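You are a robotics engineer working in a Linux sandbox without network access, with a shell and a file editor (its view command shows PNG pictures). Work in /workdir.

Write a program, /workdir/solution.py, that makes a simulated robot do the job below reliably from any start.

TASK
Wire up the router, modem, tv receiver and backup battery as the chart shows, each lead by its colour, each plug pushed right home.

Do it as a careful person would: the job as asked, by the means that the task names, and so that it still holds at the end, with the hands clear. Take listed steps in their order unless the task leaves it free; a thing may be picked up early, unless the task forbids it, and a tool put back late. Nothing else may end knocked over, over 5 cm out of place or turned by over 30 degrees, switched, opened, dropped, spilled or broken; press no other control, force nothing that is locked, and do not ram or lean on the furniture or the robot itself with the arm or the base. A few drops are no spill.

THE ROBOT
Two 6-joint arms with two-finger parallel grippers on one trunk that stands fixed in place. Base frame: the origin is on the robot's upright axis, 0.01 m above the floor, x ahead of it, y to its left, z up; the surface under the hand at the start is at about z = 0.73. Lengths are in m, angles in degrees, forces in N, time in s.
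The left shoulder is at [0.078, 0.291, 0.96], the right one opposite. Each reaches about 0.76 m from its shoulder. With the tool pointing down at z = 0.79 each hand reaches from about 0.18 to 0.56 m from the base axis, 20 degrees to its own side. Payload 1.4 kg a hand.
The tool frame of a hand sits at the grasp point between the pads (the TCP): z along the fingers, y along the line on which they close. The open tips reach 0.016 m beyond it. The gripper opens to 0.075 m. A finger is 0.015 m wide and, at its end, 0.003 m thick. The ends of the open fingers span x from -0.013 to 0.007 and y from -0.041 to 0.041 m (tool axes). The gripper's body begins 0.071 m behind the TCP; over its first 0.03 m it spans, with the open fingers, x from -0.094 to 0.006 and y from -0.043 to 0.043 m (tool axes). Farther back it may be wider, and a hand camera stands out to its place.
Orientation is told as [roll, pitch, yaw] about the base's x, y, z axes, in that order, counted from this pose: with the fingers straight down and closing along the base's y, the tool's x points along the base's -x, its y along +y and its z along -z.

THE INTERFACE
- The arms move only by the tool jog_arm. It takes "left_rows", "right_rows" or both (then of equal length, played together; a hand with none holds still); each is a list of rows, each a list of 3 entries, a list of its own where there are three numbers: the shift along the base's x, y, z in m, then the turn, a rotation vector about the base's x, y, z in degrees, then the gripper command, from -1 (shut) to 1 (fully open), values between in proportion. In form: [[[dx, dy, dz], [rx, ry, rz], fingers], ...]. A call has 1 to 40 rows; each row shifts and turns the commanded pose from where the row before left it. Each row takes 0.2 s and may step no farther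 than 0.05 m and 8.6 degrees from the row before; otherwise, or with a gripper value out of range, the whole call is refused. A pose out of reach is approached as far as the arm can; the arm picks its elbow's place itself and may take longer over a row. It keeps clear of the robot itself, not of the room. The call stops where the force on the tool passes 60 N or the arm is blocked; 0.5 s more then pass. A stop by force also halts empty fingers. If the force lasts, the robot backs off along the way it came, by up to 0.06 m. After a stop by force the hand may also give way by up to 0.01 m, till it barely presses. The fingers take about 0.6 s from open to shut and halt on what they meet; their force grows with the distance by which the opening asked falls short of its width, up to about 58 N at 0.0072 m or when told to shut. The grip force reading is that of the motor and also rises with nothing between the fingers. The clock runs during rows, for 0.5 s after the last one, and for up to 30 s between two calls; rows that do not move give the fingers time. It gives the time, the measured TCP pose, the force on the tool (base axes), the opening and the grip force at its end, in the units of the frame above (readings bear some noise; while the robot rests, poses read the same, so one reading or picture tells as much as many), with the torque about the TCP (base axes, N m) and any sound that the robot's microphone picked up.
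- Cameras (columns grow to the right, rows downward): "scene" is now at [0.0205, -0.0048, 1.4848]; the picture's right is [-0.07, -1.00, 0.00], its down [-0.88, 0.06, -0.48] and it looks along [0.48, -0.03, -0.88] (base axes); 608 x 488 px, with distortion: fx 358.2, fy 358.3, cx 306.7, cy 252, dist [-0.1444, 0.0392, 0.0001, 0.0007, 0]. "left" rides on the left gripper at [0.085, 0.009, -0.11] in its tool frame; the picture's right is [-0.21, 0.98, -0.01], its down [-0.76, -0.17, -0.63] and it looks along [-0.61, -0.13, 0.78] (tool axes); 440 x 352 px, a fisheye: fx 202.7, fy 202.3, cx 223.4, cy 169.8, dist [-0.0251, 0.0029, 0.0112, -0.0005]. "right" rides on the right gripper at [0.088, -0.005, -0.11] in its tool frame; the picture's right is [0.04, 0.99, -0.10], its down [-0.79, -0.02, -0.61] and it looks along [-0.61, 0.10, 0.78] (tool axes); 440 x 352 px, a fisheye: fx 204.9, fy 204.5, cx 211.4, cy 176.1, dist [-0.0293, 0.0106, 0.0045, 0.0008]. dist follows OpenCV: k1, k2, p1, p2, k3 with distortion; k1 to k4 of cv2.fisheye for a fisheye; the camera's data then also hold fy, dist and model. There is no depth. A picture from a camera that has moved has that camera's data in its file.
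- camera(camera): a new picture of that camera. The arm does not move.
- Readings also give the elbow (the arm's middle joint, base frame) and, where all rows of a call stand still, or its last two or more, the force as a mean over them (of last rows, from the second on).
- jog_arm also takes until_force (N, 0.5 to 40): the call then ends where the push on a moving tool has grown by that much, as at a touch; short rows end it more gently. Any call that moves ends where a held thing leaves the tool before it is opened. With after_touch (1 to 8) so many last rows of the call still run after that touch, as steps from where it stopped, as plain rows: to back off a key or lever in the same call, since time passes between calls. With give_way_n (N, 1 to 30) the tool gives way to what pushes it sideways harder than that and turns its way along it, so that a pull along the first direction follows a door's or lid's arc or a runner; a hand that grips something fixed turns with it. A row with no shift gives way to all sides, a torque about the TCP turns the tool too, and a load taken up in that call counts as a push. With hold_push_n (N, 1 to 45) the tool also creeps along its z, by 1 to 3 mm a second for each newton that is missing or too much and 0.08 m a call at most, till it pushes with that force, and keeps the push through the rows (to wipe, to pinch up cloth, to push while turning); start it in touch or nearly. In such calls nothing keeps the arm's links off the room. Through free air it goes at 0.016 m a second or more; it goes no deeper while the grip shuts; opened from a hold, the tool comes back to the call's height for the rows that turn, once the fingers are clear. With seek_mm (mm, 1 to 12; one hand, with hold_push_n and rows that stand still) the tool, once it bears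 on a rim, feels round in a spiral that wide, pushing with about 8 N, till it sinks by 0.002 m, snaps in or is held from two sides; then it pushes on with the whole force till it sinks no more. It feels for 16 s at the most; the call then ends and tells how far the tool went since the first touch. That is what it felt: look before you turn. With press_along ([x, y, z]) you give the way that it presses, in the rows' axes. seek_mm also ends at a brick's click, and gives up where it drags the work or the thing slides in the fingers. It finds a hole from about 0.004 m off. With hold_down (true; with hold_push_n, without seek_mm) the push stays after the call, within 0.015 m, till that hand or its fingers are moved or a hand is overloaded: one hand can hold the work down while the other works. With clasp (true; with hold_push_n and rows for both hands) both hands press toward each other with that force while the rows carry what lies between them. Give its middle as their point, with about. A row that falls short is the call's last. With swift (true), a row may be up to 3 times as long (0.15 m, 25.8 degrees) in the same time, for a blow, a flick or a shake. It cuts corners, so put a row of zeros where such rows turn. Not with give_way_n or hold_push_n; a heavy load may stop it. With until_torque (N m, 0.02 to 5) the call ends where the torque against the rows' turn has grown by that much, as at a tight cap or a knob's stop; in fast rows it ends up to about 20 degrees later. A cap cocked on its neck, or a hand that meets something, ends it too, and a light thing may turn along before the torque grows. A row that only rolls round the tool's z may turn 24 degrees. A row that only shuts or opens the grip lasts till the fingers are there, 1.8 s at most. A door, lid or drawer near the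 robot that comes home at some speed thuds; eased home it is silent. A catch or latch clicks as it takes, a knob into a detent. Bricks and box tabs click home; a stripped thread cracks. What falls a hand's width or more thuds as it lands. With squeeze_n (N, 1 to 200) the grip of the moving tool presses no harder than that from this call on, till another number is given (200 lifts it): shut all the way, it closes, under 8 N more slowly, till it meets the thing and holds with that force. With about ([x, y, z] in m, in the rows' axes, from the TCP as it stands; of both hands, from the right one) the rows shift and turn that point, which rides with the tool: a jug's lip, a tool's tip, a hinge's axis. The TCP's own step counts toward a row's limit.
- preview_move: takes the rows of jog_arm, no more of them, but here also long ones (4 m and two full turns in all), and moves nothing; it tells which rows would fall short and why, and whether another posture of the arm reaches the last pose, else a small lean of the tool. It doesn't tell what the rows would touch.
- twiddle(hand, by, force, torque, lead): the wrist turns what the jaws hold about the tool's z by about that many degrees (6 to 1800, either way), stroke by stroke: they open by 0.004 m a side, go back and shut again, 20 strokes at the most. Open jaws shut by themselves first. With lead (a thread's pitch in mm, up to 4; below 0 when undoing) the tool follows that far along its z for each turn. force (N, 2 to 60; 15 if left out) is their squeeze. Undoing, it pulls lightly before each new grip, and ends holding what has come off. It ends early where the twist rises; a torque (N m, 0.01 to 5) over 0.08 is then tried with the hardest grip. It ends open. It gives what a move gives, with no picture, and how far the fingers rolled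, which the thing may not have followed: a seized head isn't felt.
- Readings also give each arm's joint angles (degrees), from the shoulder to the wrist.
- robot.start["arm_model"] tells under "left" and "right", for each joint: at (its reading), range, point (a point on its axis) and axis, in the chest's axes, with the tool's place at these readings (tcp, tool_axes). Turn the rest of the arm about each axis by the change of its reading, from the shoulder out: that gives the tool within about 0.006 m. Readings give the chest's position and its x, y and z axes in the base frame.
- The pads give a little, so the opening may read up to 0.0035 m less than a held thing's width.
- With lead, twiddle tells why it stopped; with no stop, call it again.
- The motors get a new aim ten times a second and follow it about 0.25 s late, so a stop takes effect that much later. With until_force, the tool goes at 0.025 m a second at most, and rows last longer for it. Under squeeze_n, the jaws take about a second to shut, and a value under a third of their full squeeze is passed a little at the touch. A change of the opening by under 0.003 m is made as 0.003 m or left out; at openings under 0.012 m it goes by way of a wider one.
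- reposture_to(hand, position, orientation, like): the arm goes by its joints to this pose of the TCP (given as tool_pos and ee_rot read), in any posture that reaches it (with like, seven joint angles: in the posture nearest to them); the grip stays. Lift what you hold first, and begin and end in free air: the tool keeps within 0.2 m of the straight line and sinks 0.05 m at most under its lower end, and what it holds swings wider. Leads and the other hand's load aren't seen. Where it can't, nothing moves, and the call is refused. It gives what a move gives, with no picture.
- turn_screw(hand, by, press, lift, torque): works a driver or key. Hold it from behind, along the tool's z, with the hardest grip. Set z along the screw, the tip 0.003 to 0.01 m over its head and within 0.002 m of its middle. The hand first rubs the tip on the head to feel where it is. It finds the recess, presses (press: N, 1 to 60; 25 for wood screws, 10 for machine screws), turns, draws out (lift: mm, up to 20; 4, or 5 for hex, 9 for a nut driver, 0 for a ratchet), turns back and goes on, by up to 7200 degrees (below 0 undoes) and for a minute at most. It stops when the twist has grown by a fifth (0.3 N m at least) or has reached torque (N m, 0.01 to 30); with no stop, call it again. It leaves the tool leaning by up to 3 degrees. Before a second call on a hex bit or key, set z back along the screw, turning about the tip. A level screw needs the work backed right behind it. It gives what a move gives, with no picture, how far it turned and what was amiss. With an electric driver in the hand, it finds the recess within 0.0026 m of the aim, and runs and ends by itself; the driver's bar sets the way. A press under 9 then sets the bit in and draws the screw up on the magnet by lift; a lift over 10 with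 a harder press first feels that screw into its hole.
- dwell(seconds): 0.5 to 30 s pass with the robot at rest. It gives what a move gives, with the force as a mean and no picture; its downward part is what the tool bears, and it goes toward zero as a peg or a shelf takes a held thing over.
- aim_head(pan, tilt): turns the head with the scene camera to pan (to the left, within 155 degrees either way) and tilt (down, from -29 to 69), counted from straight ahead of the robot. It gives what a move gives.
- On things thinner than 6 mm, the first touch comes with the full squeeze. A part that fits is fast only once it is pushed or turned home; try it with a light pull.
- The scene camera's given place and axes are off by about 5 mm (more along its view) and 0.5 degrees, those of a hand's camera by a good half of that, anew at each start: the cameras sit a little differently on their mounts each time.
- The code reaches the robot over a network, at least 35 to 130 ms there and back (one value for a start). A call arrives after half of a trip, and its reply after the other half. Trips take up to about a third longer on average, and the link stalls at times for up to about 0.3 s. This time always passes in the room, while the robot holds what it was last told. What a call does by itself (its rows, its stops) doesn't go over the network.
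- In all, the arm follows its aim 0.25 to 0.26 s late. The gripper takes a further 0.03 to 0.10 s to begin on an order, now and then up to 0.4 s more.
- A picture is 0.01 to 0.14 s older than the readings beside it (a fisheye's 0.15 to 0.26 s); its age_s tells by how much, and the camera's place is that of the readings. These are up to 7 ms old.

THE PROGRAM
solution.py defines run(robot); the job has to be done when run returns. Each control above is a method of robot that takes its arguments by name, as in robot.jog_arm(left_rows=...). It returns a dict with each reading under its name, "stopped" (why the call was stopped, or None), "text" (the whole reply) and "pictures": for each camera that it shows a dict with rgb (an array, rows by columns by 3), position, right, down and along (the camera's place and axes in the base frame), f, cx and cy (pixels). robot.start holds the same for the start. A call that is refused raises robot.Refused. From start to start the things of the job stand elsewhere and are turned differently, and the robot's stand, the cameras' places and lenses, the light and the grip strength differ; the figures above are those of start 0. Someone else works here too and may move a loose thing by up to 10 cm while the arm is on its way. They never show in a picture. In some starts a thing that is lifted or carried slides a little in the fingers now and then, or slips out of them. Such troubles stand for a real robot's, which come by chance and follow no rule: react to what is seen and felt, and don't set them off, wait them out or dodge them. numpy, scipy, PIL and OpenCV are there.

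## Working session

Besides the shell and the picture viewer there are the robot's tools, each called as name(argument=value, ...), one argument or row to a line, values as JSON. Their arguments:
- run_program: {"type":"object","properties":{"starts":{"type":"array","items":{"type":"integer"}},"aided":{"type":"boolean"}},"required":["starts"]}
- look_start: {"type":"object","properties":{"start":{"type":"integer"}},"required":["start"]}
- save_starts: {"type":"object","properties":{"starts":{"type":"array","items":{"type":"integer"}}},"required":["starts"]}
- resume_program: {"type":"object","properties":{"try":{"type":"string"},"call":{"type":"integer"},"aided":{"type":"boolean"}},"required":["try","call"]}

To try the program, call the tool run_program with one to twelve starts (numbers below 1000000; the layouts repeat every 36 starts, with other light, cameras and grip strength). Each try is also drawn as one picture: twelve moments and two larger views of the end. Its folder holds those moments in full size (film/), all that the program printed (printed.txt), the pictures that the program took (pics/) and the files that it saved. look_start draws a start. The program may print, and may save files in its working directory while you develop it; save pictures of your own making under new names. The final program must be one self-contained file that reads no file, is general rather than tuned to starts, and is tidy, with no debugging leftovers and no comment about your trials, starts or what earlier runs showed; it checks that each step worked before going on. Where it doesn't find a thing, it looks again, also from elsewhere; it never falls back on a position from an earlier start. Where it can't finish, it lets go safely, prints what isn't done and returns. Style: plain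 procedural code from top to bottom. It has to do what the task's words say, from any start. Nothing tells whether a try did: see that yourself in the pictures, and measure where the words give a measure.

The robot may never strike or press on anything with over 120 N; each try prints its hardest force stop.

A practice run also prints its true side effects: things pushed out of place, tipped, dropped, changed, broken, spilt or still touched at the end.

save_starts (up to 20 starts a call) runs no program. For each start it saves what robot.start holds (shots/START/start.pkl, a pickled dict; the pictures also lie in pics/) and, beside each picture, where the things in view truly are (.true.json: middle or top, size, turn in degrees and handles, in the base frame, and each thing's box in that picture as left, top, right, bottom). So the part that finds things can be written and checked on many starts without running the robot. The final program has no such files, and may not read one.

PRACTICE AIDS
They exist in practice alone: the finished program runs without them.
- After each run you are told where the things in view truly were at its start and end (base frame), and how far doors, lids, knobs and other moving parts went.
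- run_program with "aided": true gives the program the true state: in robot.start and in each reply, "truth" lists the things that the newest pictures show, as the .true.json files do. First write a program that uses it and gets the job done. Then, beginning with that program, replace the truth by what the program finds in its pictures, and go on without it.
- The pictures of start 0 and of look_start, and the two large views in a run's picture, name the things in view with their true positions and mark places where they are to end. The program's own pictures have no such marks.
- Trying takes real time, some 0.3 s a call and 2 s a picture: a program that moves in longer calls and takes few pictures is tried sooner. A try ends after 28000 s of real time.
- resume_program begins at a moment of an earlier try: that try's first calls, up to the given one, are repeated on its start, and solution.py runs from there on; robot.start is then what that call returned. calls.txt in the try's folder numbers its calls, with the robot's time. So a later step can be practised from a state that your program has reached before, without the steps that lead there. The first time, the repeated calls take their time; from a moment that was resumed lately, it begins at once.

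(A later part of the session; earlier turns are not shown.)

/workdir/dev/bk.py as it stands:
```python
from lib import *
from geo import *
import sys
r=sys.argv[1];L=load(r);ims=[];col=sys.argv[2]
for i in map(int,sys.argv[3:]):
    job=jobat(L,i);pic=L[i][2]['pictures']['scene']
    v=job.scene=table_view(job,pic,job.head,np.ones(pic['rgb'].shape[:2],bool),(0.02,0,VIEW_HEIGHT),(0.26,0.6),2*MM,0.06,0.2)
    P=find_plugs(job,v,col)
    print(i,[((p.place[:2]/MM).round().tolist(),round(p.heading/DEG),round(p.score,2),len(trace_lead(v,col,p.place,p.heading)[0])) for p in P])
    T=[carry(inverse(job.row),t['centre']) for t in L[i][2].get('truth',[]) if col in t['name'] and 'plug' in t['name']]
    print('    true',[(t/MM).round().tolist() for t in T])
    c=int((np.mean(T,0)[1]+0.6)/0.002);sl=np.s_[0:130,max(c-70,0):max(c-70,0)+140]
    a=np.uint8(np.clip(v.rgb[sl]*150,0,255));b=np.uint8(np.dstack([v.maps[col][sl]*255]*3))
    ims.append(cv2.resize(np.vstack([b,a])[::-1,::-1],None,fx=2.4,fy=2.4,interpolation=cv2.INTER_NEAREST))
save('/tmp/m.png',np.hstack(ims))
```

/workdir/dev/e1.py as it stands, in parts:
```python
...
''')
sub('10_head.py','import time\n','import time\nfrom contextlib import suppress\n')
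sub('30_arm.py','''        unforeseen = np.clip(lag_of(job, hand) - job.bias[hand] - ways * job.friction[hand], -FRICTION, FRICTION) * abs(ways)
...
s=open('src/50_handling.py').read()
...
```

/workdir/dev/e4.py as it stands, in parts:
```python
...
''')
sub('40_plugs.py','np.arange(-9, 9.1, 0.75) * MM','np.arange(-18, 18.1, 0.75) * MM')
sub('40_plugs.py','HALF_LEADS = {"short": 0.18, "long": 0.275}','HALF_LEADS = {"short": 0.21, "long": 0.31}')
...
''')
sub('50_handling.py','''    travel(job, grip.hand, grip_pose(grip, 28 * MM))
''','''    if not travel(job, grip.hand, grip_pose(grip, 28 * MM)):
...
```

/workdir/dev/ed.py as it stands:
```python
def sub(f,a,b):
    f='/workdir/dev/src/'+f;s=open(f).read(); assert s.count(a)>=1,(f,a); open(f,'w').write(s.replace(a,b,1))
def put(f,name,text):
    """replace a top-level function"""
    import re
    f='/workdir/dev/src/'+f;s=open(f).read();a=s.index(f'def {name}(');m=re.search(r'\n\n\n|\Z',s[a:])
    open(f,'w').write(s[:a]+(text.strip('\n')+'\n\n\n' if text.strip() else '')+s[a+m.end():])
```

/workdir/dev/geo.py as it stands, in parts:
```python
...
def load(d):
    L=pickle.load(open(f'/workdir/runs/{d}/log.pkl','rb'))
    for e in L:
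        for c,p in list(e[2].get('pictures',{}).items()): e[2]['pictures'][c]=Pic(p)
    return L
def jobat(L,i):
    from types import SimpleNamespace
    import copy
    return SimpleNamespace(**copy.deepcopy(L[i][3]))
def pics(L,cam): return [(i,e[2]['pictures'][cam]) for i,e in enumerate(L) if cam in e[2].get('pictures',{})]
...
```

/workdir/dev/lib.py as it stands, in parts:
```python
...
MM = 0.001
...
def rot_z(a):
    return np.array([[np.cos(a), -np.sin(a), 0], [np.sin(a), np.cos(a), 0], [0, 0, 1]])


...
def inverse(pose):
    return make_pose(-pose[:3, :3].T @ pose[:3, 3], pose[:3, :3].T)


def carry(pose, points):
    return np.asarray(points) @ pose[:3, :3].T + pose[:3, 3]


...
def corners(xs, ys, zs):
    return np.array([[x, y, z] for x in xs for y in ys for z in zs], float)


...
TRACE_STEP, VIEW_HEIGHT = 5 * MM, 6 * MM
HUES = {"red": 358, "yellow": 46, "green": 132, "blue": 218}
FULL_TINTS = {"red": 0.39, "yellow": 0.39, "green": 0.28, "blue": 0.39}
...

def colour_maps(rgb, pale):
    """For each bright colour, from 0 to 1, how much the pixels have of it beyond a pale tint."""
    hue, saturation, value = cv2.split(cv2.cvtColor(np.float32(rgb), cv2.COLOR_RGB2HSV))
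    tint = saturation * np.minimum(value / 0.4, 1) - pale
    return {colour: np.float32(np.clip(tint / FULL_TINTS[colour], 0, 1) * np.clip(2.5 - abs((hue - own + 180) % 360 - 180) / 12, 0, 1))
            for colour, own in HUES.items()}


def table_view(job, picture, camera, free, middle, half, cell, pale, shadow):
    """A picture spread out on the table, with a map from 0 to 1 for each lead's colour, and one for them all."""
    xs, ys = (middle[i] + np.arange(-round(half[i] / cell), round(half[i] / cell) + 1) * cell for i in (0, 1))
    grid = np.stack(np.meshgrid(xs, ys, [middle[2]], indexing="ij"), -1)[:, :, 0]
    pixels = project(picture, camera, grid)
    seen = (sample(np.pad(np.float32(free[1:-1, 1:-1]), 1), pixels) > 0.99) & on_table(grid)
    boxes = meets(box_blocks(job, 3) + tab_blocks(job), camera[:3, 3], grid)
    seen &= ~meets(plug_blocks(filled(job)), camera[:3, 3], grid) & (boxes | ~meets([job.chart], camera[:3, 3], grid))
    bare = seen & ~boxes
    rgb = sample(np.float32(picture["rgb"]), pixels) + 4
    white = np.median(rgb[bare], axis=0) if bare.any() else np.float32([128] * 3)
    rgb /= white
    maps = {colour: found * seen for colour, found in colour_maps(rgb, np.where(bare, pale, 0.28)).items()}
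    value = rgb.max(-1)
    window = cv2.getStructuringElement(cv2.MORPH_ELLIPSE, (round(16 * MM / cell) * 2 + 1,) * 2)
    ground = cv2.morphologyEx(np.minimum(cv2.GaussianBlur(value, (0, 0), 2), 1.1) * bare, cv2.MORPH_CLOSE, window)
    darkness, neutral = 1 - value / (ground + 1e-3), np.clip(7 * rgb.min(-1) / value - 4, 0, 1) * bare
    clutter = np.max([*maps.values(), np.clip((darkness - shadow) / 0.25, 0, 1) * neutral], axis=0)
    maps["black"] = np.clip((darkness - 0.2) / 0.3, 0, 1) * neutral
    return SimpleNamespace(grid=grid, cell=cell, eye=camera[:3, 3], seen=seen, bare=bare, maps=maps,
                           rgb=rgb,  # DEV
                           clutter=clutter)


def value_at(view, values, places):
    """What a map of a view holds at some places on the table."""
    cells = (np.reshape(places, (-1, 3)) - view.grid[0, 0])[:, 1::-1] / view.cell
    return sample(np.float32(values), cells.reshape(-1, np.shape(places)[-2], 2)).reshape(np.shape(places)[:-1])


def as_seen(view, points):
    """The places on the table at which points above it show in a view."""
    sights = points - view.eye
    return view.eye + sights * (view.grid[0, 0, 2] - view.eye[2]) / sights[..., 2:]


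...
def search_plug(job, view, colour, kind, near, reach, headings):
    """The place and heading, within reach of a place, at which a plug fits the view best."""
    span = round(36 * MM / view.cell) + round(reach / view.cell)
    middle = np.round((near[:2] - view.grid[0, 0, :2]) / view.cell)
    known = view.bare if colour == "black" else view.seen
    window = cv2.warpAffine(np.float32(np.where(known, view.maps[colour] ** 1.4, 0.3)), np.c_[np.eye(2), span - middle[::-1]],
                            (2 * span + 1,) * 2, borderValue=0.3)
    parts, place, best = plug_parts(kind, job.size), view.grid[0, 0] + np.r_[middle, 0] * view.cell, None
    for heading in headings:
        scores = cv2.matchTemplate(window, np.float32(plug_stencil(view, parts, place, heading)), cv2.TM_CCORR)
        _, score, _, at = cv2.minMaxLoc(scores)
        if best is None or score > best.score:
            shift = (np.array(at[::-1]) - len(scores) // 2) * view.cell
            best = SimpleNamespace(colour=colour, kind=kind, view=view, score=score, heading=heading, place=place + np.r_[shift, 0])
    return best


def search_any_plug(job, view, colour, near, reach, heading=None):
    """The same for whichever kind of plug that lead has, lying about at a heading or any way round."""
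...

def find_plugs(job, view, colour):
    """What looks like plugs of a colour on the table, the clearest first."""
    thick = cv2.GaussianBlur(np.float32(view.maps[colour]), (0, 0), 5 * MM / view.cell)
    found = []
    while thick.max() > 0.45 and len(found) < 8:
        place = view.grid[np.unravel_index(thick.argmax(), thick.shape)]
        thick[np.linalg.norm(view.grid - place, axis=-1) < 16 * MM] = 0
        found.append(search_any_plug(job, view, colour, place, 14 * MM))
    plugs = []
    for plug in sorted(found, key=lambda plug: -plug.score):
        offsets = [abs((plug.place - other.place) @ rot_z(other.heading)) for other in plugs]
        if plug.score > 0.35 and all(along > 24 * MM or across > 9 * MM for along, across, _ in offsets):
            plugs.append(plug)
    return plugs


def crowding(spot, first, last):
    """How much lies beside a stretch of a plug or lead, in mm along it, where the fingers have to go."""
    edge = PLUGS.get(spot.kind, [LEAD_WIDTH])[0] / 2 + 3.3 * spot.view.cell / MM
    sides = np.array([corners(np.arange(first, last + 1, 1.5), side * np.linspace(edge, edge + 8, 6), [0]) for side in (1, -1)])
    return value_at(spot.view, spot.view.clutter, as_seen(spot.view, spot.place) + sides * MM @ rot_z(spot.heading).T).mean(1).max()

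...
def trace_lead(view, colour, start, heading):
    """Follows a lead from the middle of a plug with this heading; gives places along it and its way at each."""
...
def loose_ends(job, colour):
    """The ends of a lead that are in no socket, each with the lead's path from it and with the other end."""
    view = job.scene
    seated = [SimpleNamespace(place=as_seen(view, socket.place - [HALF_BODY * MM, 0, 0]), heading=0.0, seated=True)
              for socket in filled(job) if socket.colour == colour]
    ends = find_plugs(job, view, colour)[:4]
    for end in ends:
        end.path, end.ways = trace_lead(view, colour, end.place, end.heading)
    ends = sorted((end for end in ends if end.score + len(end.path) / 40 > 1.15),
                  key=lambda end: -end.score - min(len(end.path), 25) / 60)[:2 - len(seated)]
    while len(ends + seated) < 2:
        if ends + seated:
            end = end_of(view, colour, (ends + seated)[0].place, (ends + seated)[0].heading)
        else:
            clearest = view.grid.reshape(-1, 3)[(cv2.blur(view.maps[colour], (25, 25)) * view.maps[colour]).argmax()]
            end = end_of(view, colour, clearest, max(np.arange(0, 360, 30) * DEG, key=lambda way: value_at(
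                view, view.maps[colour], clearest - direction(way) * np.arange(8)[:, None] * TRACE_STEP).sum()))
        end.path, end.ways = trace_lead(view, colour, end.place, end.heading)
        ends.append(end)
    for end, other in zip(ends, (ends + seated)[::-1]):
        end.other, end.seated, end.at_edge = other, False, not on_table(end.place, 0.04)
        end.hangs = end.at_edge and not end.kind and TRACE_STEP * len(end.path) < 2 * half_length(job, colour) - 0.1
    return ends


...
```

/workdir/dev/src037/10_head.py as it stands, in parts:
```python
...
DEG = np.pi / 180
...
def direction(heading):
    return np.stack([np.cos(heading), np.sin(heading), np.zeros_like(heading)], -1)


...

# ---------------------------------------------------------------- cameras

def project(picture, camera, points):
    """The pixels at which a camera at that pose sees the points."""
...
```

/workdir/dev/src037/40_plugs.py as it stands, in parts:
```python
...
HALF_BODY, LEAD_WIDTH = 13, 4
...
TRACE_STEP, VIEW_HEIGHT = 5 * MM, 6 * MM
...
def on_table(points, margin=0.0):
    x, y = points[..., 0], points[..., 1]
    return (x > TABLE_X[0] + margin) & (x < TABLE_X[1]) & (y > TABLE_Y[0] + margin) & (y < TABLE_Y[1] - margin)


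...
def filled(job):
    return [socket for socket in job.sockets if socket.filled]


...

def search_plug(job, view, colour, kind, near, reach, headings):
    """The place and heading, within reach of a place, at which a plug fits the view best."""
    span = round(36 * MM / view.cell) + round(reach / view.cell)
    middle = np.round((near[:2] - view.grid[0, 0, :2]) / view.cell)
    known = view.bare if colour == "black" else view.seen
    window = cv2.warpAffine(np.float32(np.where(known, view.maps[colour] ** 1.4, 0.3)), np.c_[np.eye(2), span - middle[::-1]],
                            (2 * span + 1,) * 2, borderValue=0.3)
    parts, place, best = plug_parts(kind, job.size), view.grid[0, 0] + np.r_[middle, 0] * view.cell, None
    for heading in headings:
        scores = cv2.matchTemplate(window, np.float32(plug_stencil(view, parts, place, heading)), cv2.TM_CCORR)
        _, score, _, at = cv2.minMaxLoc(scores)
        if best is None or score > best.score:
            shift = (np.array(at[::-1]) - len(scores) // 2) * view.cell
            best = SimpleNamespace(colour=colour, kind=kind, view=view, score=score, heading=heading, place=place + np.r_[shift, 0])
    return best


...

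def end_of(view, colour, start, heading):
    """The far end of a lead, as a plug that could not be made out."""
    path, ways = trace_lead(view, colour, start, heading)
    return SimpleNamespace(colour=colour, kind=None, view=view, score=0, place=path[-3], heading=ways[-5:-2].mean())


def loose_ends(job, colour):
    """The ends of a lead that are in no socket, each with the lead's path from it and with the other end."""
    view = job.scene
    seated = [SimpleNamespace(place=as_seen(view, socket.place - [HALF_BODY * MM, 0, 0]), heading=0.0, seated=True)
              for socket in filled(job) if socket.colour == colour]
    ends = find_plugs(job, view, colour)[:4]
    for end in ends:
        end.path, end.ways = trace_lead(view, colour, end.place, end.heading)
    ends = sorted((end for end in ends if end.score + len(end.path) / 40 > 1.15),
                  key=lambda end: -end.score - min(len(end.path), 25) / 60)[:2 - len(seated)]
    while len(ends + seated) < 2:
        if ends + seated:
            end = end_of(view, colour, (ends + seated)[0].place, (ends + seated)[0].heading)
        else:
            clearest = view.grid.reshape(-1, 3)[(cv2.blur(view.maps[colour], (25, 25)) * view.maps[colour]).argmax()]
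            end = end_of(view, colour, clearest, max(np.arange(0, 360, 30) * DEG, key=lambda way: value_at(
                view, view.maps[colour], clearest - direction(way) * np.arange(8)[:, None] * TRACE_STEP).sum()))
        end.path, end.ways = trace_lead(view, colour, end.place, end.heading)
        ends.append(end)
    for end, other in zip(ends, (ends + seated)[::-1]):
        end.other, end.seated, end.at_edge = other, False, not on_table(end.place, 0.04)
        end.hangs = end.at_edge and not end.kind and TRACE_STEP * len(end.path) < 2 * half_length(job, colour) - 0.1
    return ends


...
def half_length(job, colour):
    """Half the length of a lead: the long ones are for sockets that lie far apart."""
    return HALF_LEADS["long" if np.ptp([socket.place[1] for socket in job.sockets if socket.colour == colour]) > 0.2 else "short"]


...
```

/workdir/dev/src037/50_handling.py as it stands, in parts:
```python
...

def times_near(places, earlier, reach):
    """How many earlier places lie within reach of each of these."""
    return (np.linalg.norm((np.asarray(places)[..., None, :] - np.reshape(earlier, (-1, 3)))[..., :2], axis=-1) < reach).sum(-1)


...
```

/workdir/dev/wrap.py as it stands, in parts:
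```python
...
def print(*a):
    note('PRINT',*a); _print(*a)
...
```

View /tmp/m.png

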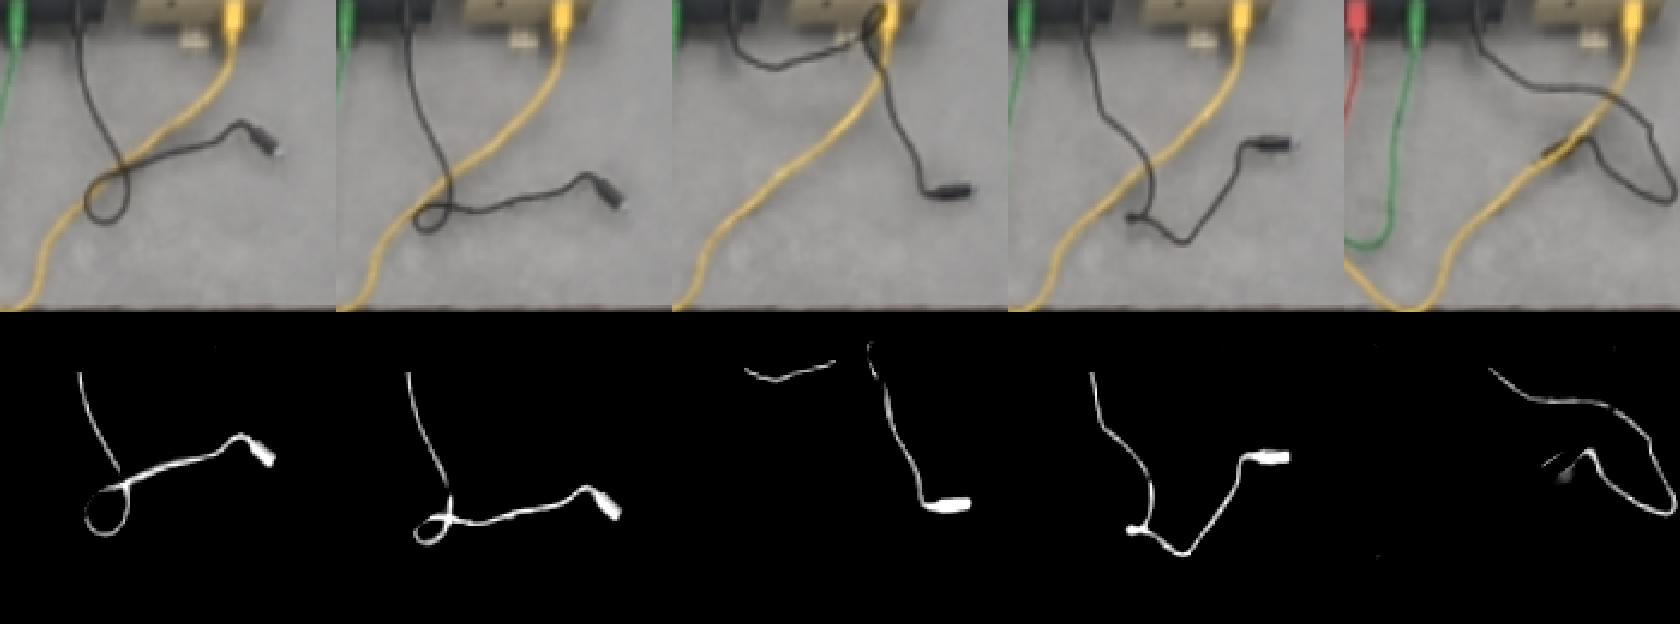

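```bash
cd /workdir/dev; export OMP_NUM_THREADS=1; cp lib.py lib0.py; python3 - <<'E'
from ed import *
f='40_plugs.py'
put(f,'find_plugs','''
def find_plugs(job, view, colour):
    """What looks like plugs of a colour with a lead behind them, the clearest first, each with that lead's path."""
    thick = cv2.GaussianBlur(np.float32(view.maps[colour]), (0, 0), 5 * MM / view.cell)
    found = []
    while thick.max() > 0.45 and len(found) < 14:
        place = view.grid[np.unravel_index(thick.argmax(), thick.shape)]
        thick[np.linalg.norm(view.grid - place, axis=-1) < 16 * MM] = 0
        plug = search_any_plug(job, view, colour, place, 14 * MM)
        found += [plug, search_any_plug(job, view, colour, plug.place, 10 * MM, plug.heading + np.pi)]
    found, plugs = [plug for plug in found if plug.score > 0.35], []
    for plug in found:
        plug.path, plug.ways = trace_lead(view, colour, plug.place, plug.heading)
        beyond = value_at(view, view.maps[colour], plug.place + corners(range(22, 40, 3), range(-9, 10, 2), [0]) * MM @ rot_z(plug.heading).T)
        plug.rating = plug.score + min(len(plug.path), 25) / 60 - 0.1 * beyond.reshape(6, -1).max(1).mean()
    for plug in sorted(found, key=lambda plug: -plug.rating):
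        offsets = [abs((plug.place - other.place) @ rot_z(other.heading)) for other in plugs]
        if plug.score + len(plug.path) / 40 > 1.15 and all(along > 24 * MM or across > 9 * MM for along, across, _ in offsets):
            plugs.append(plug)
    return plugs
''')
sub(f,'''    ends = find_plugs(job, view, colour)[:4]
    for end in ends:
        end.path, end.ways = trace_lead(view, colour, end.place, end.heading)
    ends = sorted((end for end in ends if end.score + len(end.path) / 40 > 1.15),
                  key=lambda end: -end.score - min(len(end.path), 25) / 60)[:2 - len(seated)]
''','''    ends = find_plugs(job, view, colour)[:2 - len(seated)]
''')
E
python3 build.py; cat > ev.py <<'E'
import sys,importlib,re,time
from geo import *
M=importlib.import_module(sys.argv[1]);globals().update(vars(M))
n=ok=0;bad=[];t0=time.time();views=0
for r in sys.argv[2:]:
    L=load(r)
    for m in re.finditer(r'\[(\d+) [\d.]+\] (?:NEXT|TURN) (\w+)',open(f'/workdir/runs/{r}/out.txt').read()):
        i,col=int(m[1]),m[2];job=jobat(L,i);pic=L[i][2]['pictures']['scene']
        job.scene=table_view(job,pic,job.head,np.ones(pic['rgb'].shape[:2],bool),(0.02,0,VIEW_HEIGHT),(0.26,0.6),2*MM,0.06,0.2)
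        T=[carry(inverse(job.row),t['centre']) for t in L[i][2].get('truth',[]) if col in t['name'] and 'plug' in t['name']]
        if not T: continue
        views+=1
        for e in loose_ends(job,col):
            d=min(np.linalg.norm((as_seen(job.scene,t)-e.place)[:2]) for t in T)/MM;n+=1
            if e.kind and d<7.5: ok+=1
            else: bad.append(f"{r[-2:]}:{i}{col[:3]}{'' if e.kind else 'N'}{d:.0f}")
print(ok,n,round((time.time()-t0)/views,1),' '.join(bad))
E
R="037_start45 037_start46 037_start47 037_start48 037_start49 030_start42 030_start43 030_start44"; python3 ev.py lib0 $R > ev0.txt & python3 ev.py lib $R; wait; cat ev0.txt
```

```text
111 292 1.5 45:34gre10 45:34gre10 45:104greN7 45:104greN4 45:105greN7 45:105greN4 45:106greN7 45:106greN4 45:107greN7 45:107greN4 45:108greN45 45:109greN7 45:109greN4 45:110greN7 45:110greN4 45:111greN7 45:111greN4 45:207yel9 45:220yel9 45:248yel8 45:324blu9 45:324blu11 45:350blu10 45:350blu10 45:362blu10 45:385blu8 45:424bla8 45:424bla10 45:452bla9 46:32gre8 46:32gre9 46:46gre9 46:46gre11 46:70gre11 46:166yel9 46:232red8 46:319blu10 46:319blu10 46:333blu12 46:333blu10 46:346blu9 46:346blu12 46:369blu12 46:381blu12 47:210red8 47:267bla9 47:267bla11 47:282blaN15 47:295bla12 47:295blaN18 47:332bla8 47:332blaN23 47:345bla15 47:357bla8 47:357bla10 47:384bla14 47:396bla10 47:420bla13 47:432bla9 47:446bla8 47:458bla9 47:471blaN36 47:496blu11 48:188yel140 48:214yel202 48:249bla10 49:34gre11 49:34gre12 49:48gre12 49:48gre19 49:61gre11 49:61gre12 49:84gre17 49:105red12 49:105red13 49:119red13 49:119red15 49:140red16 49:165yel9 49:165yel10 49:179yel13 49:179yel202 49:194yel11 49:194yel12 49:215yel11 49:227yel14 49:269bla8 49:269bla10 49:281bla9 49:281bla8 49:352bla10 49:364bla9 49:389blu17 49:389blu15 49:401blu16 49:401blu14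 49:416blu16 49:416blu12 49:428blu14 49:428blu15 49:449blu15 49:462blu15 42:32gre11 42:32gre10 42:46gre12 42:46gre14 42:58gre13 42:58gre12 42:86gre9 42:117red8 42:131red13 42:131red11 42:162red13 42:188yel10 42:188yel11 42:200yel12 42:200yel8 42:213yel11 42:213yel8 42:228yel10 42:228yel10 42:255yel9 42:286blu11 42:286blu10 42:300blu13 42:300blu10 42:332blu13 42:418bla9 42:418bla10 42:431bla10 42:431bla10 42:446bla8 42:493bla114 42:505bla9 42:517bla8 43:34gre9 43:34gre12 43:49gre11 43:49gre11 43:76gre12 43:101yel9 43:101yel9 43:116yel8 43:116yel8 43:139yel8 43:189red9 43:246blu10 43:246blu9 43:271blu9 43:292bla11 43:292bla11 43:305bla8 43:329bla8 44:34gre10 44:48gre11 44:48gre11 44:77gre15 44:106red11 44:106red9 44:120red11 44:120red11 44:146red11 44:173yel14 44:173yel16 44:188yel13 44:188yel14 44:201yel13 44:201yel13 44:230yel13 44:254blu10 44:254blu12 44:267blu11 44:267blu11 44:281blu10 44:281blu12 44:302blu9 44:324bla13 44:324bla13 44:339bla12 44:339bla13 44:368bla16
109 292 1.0 45:34gre10 45:34gre10 45:104greN7 45:104greN4 45:105greN7 45:105greN4 45:106greN7 45:106greN4 45:107greN7 45:107greN4 45:108greN7 45:108greN4 45:109greN7 45:109greN4 45:110greN7 45:110greN4 45:111greN7 45:111greN4 45:207yel9 45:220yel9 45:248yel8 45:324blu9 45:324blu11 45:350blu10 45:350blu10 45:362blu10 45:385blu8 45:424bla8 45:424bla10 45:452bla9 46:32gre8 46:32gre9 46:46gre11 46:46gre11 46:70gre11 46:166yel9 46:232red8 46:269bla14 46:319blu10 46:319blu10 46:333blu12 46:333blu10 46:346blu9 46:346blu12 46:369blu12 46:381blu12 47:210red8 47:267bla9 47:267blaN9 47:282blaN15 47:295bla12 47:295blaN18 47:332bla8 47:332blaN23 47:345bla15 47:357bla8 47:357bla14 47:384bla14 47:396bla10 47:408bla98 47:420bla144 47:432blaN11 47:446bla8 47:458bla120 47:471blaN36 47:496blu11 48:188yel133 48:214yel202 48:249bla10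 49:34gre11 49:34gre12 49:48gre12 49:48gre19 49:61gre11 49:61gre12 49:84gre17 49:105red12 49:105red13 49:119red13 49:119red15 49:140red16 49:165yel9 49:165yel10 49:179yel13 49:179yel8 49:194yel11 49:194yel12 49:215yel11 49:227yel14 49:269bla8 49:269bla10 49:281bla9 49:281blaN12 49:352bla10 49:364bla9 49:389blu17 49:389blu15 49:401blu16 49:401blu14 49:416blu16 49:416bluN11 49:428blu14 49:428blu15 49:449blu15 49:462blu15 42:32gre11 42:32gre10 42:46gre12 42:46gre14 42:58gre13 42:58gre12 42:86gre9 42:117red8 42:131red13 42:131red11 42:162red13 42:188yel10 42:188yel11 42:200yel12 42:200yel8 42:213yel11 42:213yel8 42:228yel10 42:228yel10 42:255yel9 42:286blu11 42:286blu10 42:300blu13 42:300blu10 42:332blu13 42:418bla9 42:418bla10 42:431bla10 42:431bla10 42:446bla8 42:493bla114 42:505bla9 43:34gre9 43:34greN13 43:49gre11 43:49gre11 43:76gre12 43:101yel9 43:101yel9 43:116yel8 43:116yel8 43:139yel8 43:189red9 43:246blu10 43:246blu9 43:271blu9 43:292bla11 43:292bla11 43:305bla8 43:329bla8 44:34gre10 44:48gre11 44:48gre11 44:77gre15 44:106red11 44:106redN31 44:120red11 44:120red11 44:146red11 44:173yel14 44:173yel16 44:188yel13 44:188yel14 44:201yel13 44:201yel13 44:230yel13 44:254blu10 44:254bluN9 44:267blu11 44:267blu11 44:281blu10 44:281blu12 44:302blu9 44:324bla13 44:324bla13 44:339bla12 44:339bla13 44:368bla16
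```

```bash
cd /workdir/dev; export OMP_NUM_THREADS=1; sed -i 's/len(trace_lead(v,col,p.place,p.heading)\[0\])/len(p.path),round(p.rating,2)/; s/c-70,0):max(c-70,0)+140/c-100,0):max(c-100,0)+200/; s/fx=2.4,fy=2.4/fx=2,fy=2/' bk.py; sed -i 's/d<7.5/d<20/' ev.py; rm /tmp/m.png; python3 bk.py 037_start49 yellow 179; mv /tmp/m.png /tmp/a.png; python3 bk.py 037_start48 yellow 188 214; mv /tmp/m.png /tmp/b.png;  python3 bk.py 030_start42 black 493; python3 -c "
import cv2,numpy as np
cv2.imwrite('/tmp/m.png',np.hstack([cv2.imread('/tmp/%s.png'%n) for n in 'abm']))"
```

```text
179 [([-66.0, -206.0], 297, 0.78, 133, np.float32(1.2)), ([-146.0, 16.0], 335, 0.65, 88, np.float32(1.06)), ([-100.0, -186.0], 299, 0.68, 126, np.float32(1.03)), ([-140.0, -18.0], 61, 0.58, 47, np.float32(0.97))]
    true [[-106.0, -183.0, 3.0], [-77.0, -203.0, 3.0]]
188 [([-110.0, -578.0], 268, 0.65, 115, np.float32(1.07)), ([-98.0, -444.0], 302, 0.59, 88, np.float32(1.0)), ([-106.0, -450.0], 241, 0.6, 90, np.float32(1.0)), ([-98.0, -470.0], 297, 0.58, 94, np.float32(0.95)), ([-102.0, -504.0], 272, 0.55, 100, np.float32(0.87))]
    true [[-76.0, -623.0, -7.0], [-108.0, -582.0, 8.0]]
214 [([-132.0, -420.0], 115, 0.55, 36, np.float32(0.95)), ([-130.0, -364.0], 94, 0.53, 47, np.float32(0.95)), ([-116.0, -454.0], 299, 0.51, 56, np.float32(0.85)), ([-50.0, -266.0], 380, 0.37, 81, np.float32(0.78)), ([-140.0, -304.0], 427, 0.36, 61, np.float32(0.77)), ([-134.0, -394.0], 461, 0.43, 41, np.float32(0.75))]
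    true [[-75.0, -624.0, -6.0], [-7.0, -261.0, 31.0]]
493 [([-160.0, -166.0], 115, 0.57, 25, np.float32(0.89)), ([-148.0, -190.0], 297, 0.55, 55, np.float32(0.88))]
    true [[-94.0, -257.0, 8.0], [-17.0, -140.0, 28.0]]
```

View /tmp/m.png

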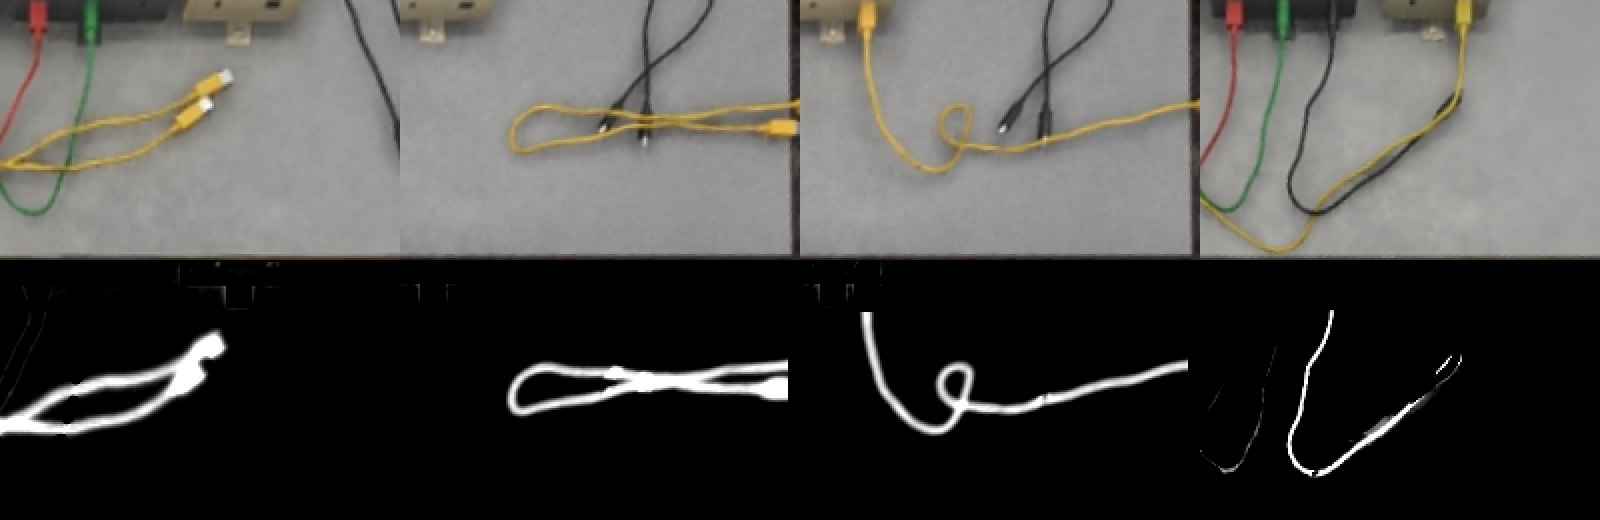

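```bash
cd /workdir/dev; export OMP_NUM_THREADS=1; cp lib.py lib0.py; python3 - <<'E'
from ed import *
f='40_plugs.py'
put(f,'colour_maps','''
def colour_maps(rgb, pale):
    """For each bright colour, how much the pixels have of it beyond a pale tint; 1 is a full tint."""
    hue, saturation, value = cv2.split(cv2.cvtColor(np.float32(rgb), cv2.COLOR_RGB2HSV))
    tint = np.maximum(saturation * np.minimum(value / 0.4, 1) - pale, 0)
    return {colour: np.float32(tint / FULL_TINTS[colour] * np.clip(2.5 - abs((hue - own + 180) % 360 - 180) / 12, 0, 1))
            for colour, own in HUES.items()}
''')
sub(f,'''    maps = {colour: found * seen for colour, found in colour_maps(rgb, np.where(bare, pale, 0.28)).items()}
''','''    tints = colour_maps(rgb, np.where(bare, pale, np.where(seen, 0.28, 1)))
    maps = {colour: np.minimum(tint, 1) for colour, tint in tints.items()}
''')
sub(f,'''    return SimpleNamespace(grid=grid, cell=cell, eye=camera[:3, 3], seen=seen, bare=bare, maps=maps,
''','''    solid = dict(maps)
    if cell > MM:
        solid.update({colour: np.minimum(tint / max(1, 0.92 * cv2.blur(tint * bare, (3, 3)).max()), 1) for colour, tint in tints.items()})
    return SimpleNamespace(grid=grid, cell=cell, eye=camera[:3, 3], seen=seen, bare=bare, maps=maps, solid=solid,
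''')
sub(f,'view.maps[colour] ** 1.4','view.solid[colour] ** 1.4')
sub(f,'thick = cv2.GaussianBlur(np.float32(view.maps[colour])','thick = cv2.GaussianBlur(np.float32(view.solid[colour])')
E
python3 build.py; cat > ev2.py <<'E'
import sys,importlib,re,time
from geo import *
M=importlib.import_module(sys.argv[1]);globals().update(vars(M))
tr={};fa={};miss=[];worst=[]
for r in sys.argv[2:]:
    L=load(r)
    for m in re.finditer(r'\[(\d+) [\d.]+\] (?:NEXT|TURN) (\w+)',open(f'/workdir/runs/{r}/out.txt').read()):
        i,col=int(m[1]),m[2];job=jobat(L,i);pic=L[i][2]['pictures']['scene']
        if r[-2:]=='45' and 104<i<112: continue
        job.scene=table_view(job,pic,job.head,np.ones(pic['rgb'].shape[:2],bool),(0.02,0,VIEW_HEIGHT),(0.26,0.6),2*MM,0.06,0.2)
        T=[carry(inverse(job.row),t['centre']) for t in L[i][2].get('truth',[]) if col in t['name'] and 'plug' in t['name']]
        T=[t for t in T if not(t[2]>.02 and t[0]>-.03)]
        if not T: continue
        P=find_plugs(job,job.scene,col);tag=f"{r[-2:]}:{i}{col[:3]}"
        for t in T:
            d=[np.linalg.norm((as_seen(job.scene,t)-e.place)[:2])/MM for e in P]
            if d and min(d)<21: p=P.pop(int(np.argmin(d)));tr.setdefault(col,[]).append(p.rating)
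            else: miss.append(tag)
        if P: fa.setdefault(col,[]).append(P[0].rating);worst.append((round(float(P[0].rating),2),tag))
for c in tr: print(c,len(tr[c]),np.sort(tr[c])[:5].round(2),np.median(tr[c]).round(2),'false',len(fa.get(c,[])),np.sort(fa.get(c,[0]))[::-1][:6].round(2))
print('missed',*miss)
E
R="037_start45 037_start46 037_start47 037_start48 037_start49 030_start42 030_start43 030_start44"; python3 ev2.py lib0 $R > ev0.txt & python3 ev2.py lib $R; wait; cat ev0.txt
```

```text
green 38 [0.84 0.97 0.98 0.99 1.  ] 1.05 false 0 [0]
red 44 [0.93 0.94 1.01 1.01 1.01] 1.08 false 4 [0.82 0.82 0.79 0.79]
yellow 62 [0.81 0.83 0.83 0.93 1.  ] 1.07 false 17 [0.9  0.89 0.89 0.88 0.87 0.85]
blue 55 [0.98 1.   1.   1.01 1.03] 1.1 false 2 [0.83 0.79]
black 63 [0.95 0.95 0.97 0.97 1.  ] 1.18 false 15 [0.97 0.95 0.93 0.89 0.86 0.85]
missed 45:104gre 45:104gre 45:153red 45:166red 45:235yel 45:287yel 45:299yel 45:338blu 45:385blu 45:452bla 47:282bla 47:295bla 47:332bla 47:471bla 47:496blu 48:188yel 48:214yel 49:48gre 49:416blu 42:493bla 44:106red 44:254blu
green 39 [0.99 1.01 1.08 1.08 1.09] 1.19 false 0 [0]
red 45 [0.93 1.04 1.11 1.13 1.13] 1.21 false 14 [0.98 0.94 0.93 0.92 0.91 0.86]
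yellow 63 [1.03 1.07 1.08 1.09 1.09] 1.19 false 37 [1.06 1.03 1.02 1.02 1.02 1.01]
blue 59 [1.06 1.06 1.07 1.11 1.12] 1.21 false 6 [0.87 0.86 0.8  0.8  0.79 0.69]
black 63 [0.95 0.95 0.97 0.97 1.  ] 1.18 false 15 [0.97 0.95 0.93 0.89 0.86 0.85]
missed 45:104gre 45:104gre 45:153red 45:166red 45:287yel 45:299yel 45:385blu 45:452bla 47:282bla 47:295bla 47:332bla 47:471bla 48:188yel 48:214yel 42:493bla
```

```bash
cd /workdir/dev; export OMP_NUM_THREADS=1; python3 - <<'E'
from ed import *
import re
f='40_plugs.py'
old=open('src037/40_plugs.py').read()
def get(name):
    a=old.index(f'def {name}(');return old[a:a+re.search(r'\n\n\n|\Z',old[a:]).start()]
for n in ('colour_maps','table_view','search_plug'): put(f,n,get(n))
sub(f,'view.solid[colour]','view.maps[colour]')
put(f,'end_of','''
def end_of(view, colour, start, heading):
    """The far end of a lead, as a plug that could not be made out."""
    path, ways = trace_lead(view, colour, start, heading)
    end = SimpleNamespace(colour=colour, kind=None, view=view, score=0, place=path[-3], heading=ways[-5:-2].mean())
    end.path, end.ways = trace_lead(view, colour, end.place, end.heading)
    return end


def some_end(view, colour):
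    """An end of a lead that shows no plug, followed from where the lead is clearest."""
    lead = view.maps[colour]
    clearest = view.grid.reshape(-1, 3)[(cv2.blur(lead, (25, 25)) * lead).argmax()]
    ways = np.arange(0, 360, 30) * DEG
    rays = clearest - direction(ways)[:, None] * np.arange(8)[:, None] * TRACE_STEP
    return end_of(view, colour, clearest, ways[value_at(view, lead, rays).sum(1).argmax()])
''')
put(f,'loose_ends','''
def loose_ends(job, colour):
    """The ends of a lead that are in no socket, each with the lead's path from it and with the other end."""
    view, length = job.scene, round(2 * half_length(job, colour) / TRACE_STEP)
    plugs, socket = find_plugs(job, view, colour), next((socket for socket in filled(job) if socket.colour == colour), None)
    if socket:
        first = SimpleNamespace(kind=socket.kind, place=as_seen(view, socket.place - [HALF_BODY * MM, 0, 0]), heading=0.0)
        first.path, first.ways = trace_lead(view, colour, first.place, first.heading)
    else:
        first = plugs.pop(0) if plugs else some_end(view, colour)
    for plug in plugs:
        plug.rating -= 0.15 * bool(times_near(plug.place, first.path[:length - 8][8:-8], 5 * MM))
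    second = max((plug for plug in plugs if plug.rating > 0.88), key=lambda plug: plug.rating, default=None)
    second = second or end_of(view, colour, first.place, first.heading)
    for end, other in ((first, second), (second, first)):
        end.other, end.seated, end.at_edge = other, bool(socket) and end is first, not on_table(end.place, 0.04)
        end.hangs = end.at_edge and not end.kind and len(end.path) < length - 20
    return [second] if socket else [first, second]
''')
put('50_handling.py','times_near','')
sub('10_head.py','''

# ---------------------------------------------------------------- cameras''','''

def times_near(places, others, reach):
    """How many of the other places lie within reach of each of these, seen from above."""
    return (np.linalg.norm((np.asarray(places)[..., None, :] - np.reshape(others, (-1, 3)))[..., :2], axis=-1) < reach).sum(-1)


# ---------------------------------------------------------------- cameras''')
E
python3 build.py; R="037_start45 037_start46 037_start47 037_start48";R2="037_start49 030_start42 030_start43 030_start44 030_start37"; python3 ev.py lib $R > ev0.txt & python3 ev.py lib $R2; wait; cat ev0.txt
```

```text
153 166 1.3 42:493blaN16 37:97yelN23 37:123yelN144 37:137yelN146 37:148yelN140 37:153yelN140 37:158yelN141 37:163yelN140 37:243bluN3 37:299blaN114 37:310blaN110 37:326blaN9 37:502yelN228
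141 162 1.3 45:104greN7 45:104greN4 45:105greN7 45:105greN4 45:106greN7 45:106greN4 45:107greN7 45:107greN4 45:108greN45 45:109greN7 45:109greN4 45:110greN7 45:110greN4 45:111greN7 45:111greN4 47:282blaN15 47:295blaN18 47:332blaN23 47:471blaN36 48:188yelN23 48:214yelN37
```

```bash
cd /workdir/dev; sed -n '/^def find_row/,$p' src/20_row.py; sed -n 1,25p src/20_row.py; cat src/45_chart.py
```

```text
def find_row(picture):
    """The row's pose in the base frame, the head camera's pose in the row's frame, and the boxes' size."""
    told, grey, cell = told_camera(picture), cv2.GaussianBlur(grey_of(picture), (0, 0), 1), 4 * MM
    pattern = np.full((36, 160), 120, np.float32)
    for box in BOXES:
        paint_hull(pattern, (box_corners(box, 0.98)[:, 1::-1] + [0.32, 0.02]) / cell, 1.15 * box[5])
    grid = corners(np.arange(0.25, 0.9, cell), np.arange(-0.7, 0.7, cell), [0.8])
    grid = grid.reshape(-1, len(np.arange(-0.7, 0.7, cell)), 3)
    options = []
    for yaw in np.arange(-30, 31, 2) * DEG:
        top_view = sample(grey, project(picture, told, grid @ rot_z(yaw).T))
        _, score, _, (i, j) = cv2.minMaxLoc(cv2.matchTemplate(top_view, pattern, cv2.TM_CCOEFF_NORMED))
        options.append((score, make_pose(rot_z(yaw) @ (grid[j, i] + [0.02, 0.32, -0.058]), rot_z(yaw))))
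    guess = inverse(max(options, key=lambda option: option[0])[1]) @ told
    fits = [place_camera(picture, guess, size, (6, 3, 2), slack=0.01, size_slack=0.03) for size in (0.92, 0.96, 1.0, 1.04, 1.08)]
    fit = max(filter(None, fits), key=lambda fit: fit.score, default=None)
    if fit is None:
        return None
    row = told @ inverse(fit.camera)
    return make_pose(row[:3, 3], rot_z(np.arctan2(-row[0, 1], row[1, 1]))), fit.camera, fit.size


# ---------------------------------------------------------------- the row of boxes

# The boxes keep their middles whatever their size. Millimetres at size 1:
# name, middle y, width, depth, height, shade, the name's (y, depth, width, height) on the lid,
# the same for the vents, and the sockets from left to right as (label, kind, y).
BOXES = [
    ("TV RECEIVER", 235, 110, 100, 57.8, 35, (0.5, 25.6, 86.6, 9.5), None,
     [("POWER", "round", 26.15), ("LAN", "network", -26.4)]),
    ("ROUTER", 85, 150, 100, 58, 190, (-0.1, 25.3, 113.4, 20.2), (2.35, 69.7, 104.8, 37),
     [("LAN", "network", 50.6), ("WAN", "network", 0), ("POWER", "round", -50.45)]),
    ("BACKUP BATTERY", -85, 150, 100, 62.1, 70, (-0.65, 25.45, 117, 9.7), (2.35, 69.7, 104.8, 37),
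     [("5 V", "flat", 50.6), ("9 V", "round", 0.1), ("12 V", "round", -50.4)]),
    ("MODEM", -235, 110, 90, 58.1, 160, (0.6, 23.15, 84.4, 16.4), (1.8, 62.6, 76.9, 33.1),
     [("POWER", "round", 26.5), ("LAN", "network", -26)]),
]
LABELS = {"POWER": (0.1, 39.8, 8), "LAN": (0, 30.6, 10.7), "WAN": (0.8, 36, 11),
          "5 V": (0.25, 23.5, 11), "9 V": (0, 23.1, 11), "12 V": (-0.2, 31.8, 11)}
MOUTHS = {"round": (6.2, 6.2), "network": (13, 9.3), "flat": (13.3, 5.4)}
SOCKET_Z, LABEL_Z = 28, 46.8
DOTS_PER_MM = 4


def draw_mark(what, width, height, shade, margin):
    """A drawing of a socket, the vents or a word, with a margin of the box's shade round it."""
    shape = round((height + 2 * margin) * DOTS_PER_MM), round((width + 2 * margin) * DOTS_PER_MM)
# ---------------------------------------------------------------- the chart

# The chart leans back behind the boxes. In shares of its width from its top left corner:
# where each box is drawn, and where the leads leave the ten drawn sockets.
CHART_WIDTH, CHART_LEAN, CHART_HEIGHT = 0.42, 31 * DEG, 0.71
DRAWN_BOXES = [(0.033, 0.228), (0.238, 0.491), (0.5, 0.758), (0.768, 0.96)]
DRAWN_SOCKETS = [0.089, 0.17, 0.285, 0.364, 0.441, 0.551, 0.629, 0.708, 0.824, 0.903]


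def find_chart(picture, camera):
    """A function that gives the place of a point on the chart, from its shares across and down."""
    pattern = np.full((71, 100), 200, np.float32)
    pattern[2:7, 3:94] = 120
    for (left, right), box in zip(DRAWN_BOXES, BOXES):
        pattern[11:32, round(100 * left):round(100 * right)] = box[5] + 20
    grey, cell, options = cv2.GaussianBlur(grey_of(picture), (0, 0), 1), CHART_WIDTH / 100, []
    grid = np.dstack(np.meshgrid(np.arange(0.5, -0.5, -cell), np.arange(0.38, -0.08, -cell)))
    for yaw in np.arange(-36, 37, 3) * DEG:
        axes = rot_z(yaw) @ rot_y(CHART_LEAN)
        for x in np.arange(0.06, 0.4, 0.02):
            plane = [x, 0, 0] + grid @ axes[:, 1:].T
            _, score, _, (i, j) = cv2.minMaxLoc(cv2.matchTemplate(sample(grey, project(picture, camera, plane)), pattern, cv2.TM_CCOEFF_NORMED))
            options.append((score, plane[j, i], -CHART_WIDTH * axes[:, 1:].T))
    _, corner, sides = max(options, key=lambda option: option[0])
    return lambda shares: corner + (np.asarray(shares) - 0.005) @ sides


def read_chart(picture, camera):
    """The colour of the lead that the chart shows at each socket, and the chart's corners; None if unclear."""
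    on_chart = find_chart(picture, camera)

    def colours_at(across, down):
        return sample(np.float32(picture["rgb"]), project(picture, camera, on_chart(np.dstack(np.meshgrid(across, down)))))

    white = np.median(colours_at(np.linspace(0.1, 0.9, 40), np.linspace(0.37, 0.6, 10)), axis=(0, 1))
    colours = []
    for across in DRAWN_SOCKETS:
        stub = colours_at(across + np.linspace(-0.022, 0.022, 15), np.linspace(0.32, 0.365, 8)).mean(0, keepdims=True) / white
        likeness = {colour: found.max() for colour, found in colour_maps(stub, 0.15).items()}
        likeness["black"] = 0.3 * (stub.max(-1).min() < 0.65)
        colours.append(max(likeness, key=likeness.get) if max(likeness.values()) > 0.25 else None)
    if None in colours or any(colours.count(colour) != 2 for colour in colours):
        return None
    sights = on_chart([[0, 0], [1, 0], [0, CHART_HEIGHT], [1, CHART_HEIGHT]]) - camera[:3, 3]
    return colours, camera[:3, 3] - sights * camera[2, 3] / sights[2:, 2].mean()
```

```bash
cd /workdir/dev; export OMP_NUM_THREADS=1; cat > ev3.py <<'E'
from lib import *
from geo import *
import sys
F=[];E=[]
for r in sys.argv[1:]:
    L=load(r)
    for i,pic in pics(L,'scene')[2::2]:
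        job=jobat(L,i)
        if not hasattr(job,'sockets'): continue
        was=[s.filled for s in job.sockets]
        for s in job.sockets: s.filled=True
        v=table_view(job,pic,job.head,np.ones(pic['rgb'].shape[:2],bool),(0.02,0,VIEW_HEIGHT),(0.26,0.6),2*MM,0.06,0.2)
        for k,(s,w) in enumerate(zip(job.sockets,was)):
            x=value_at(v,v.maps[s.colour],as_seen(v,s.place+corners(range(-62,-43,3),range(-14,15,2),[-3])*MM)).reshape(7,-1).max(1).mean()
            (F if w else E).append((round(float(x),2),r[-2:],i,k))
print(len(F),sorted(F)[:25]);print(len(E),np.percentile([e[0] for e in E],[50,80,90,95]))
E
python3 ev3.py 037_start4{5,6,7,8,9} 030_start{37,42,43,44}
```

```text
493 [(0.0, '47', 605, 8), (0.05, '47', 471, 7), (0.05, '47', 496, 7), (0.05, '47', 550, 7), (0.05, '47', 605, 7), (0.11, '46', 381, 6), (0.13, '46', 319, 6), (0.13, '46', 346, 6), (0.17, '46', 188, 6), (0.17, '46', 232, 6), (0.17, '46', 269, 6), (0.31, '46', 381, 4), (0.32, '46', 346, 4), (0.33, '46', 188, 4), (0.33, '46', 269, 4), (0.34, '46', 152, 6), (0.34, '46', 319, 4), (0.35, '46', 115, 6), (0.35, '46', 152, 4), (0.35, '46', 232, 4), (0.36, '46', 70, 6), (0.36, '46', 115, 4), (0.38, '47', 282, 6), (0.41, '46', 381, 2), (0.41, '47', 194, 6)]
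587 [0.   0.   0.04 0.47]
```

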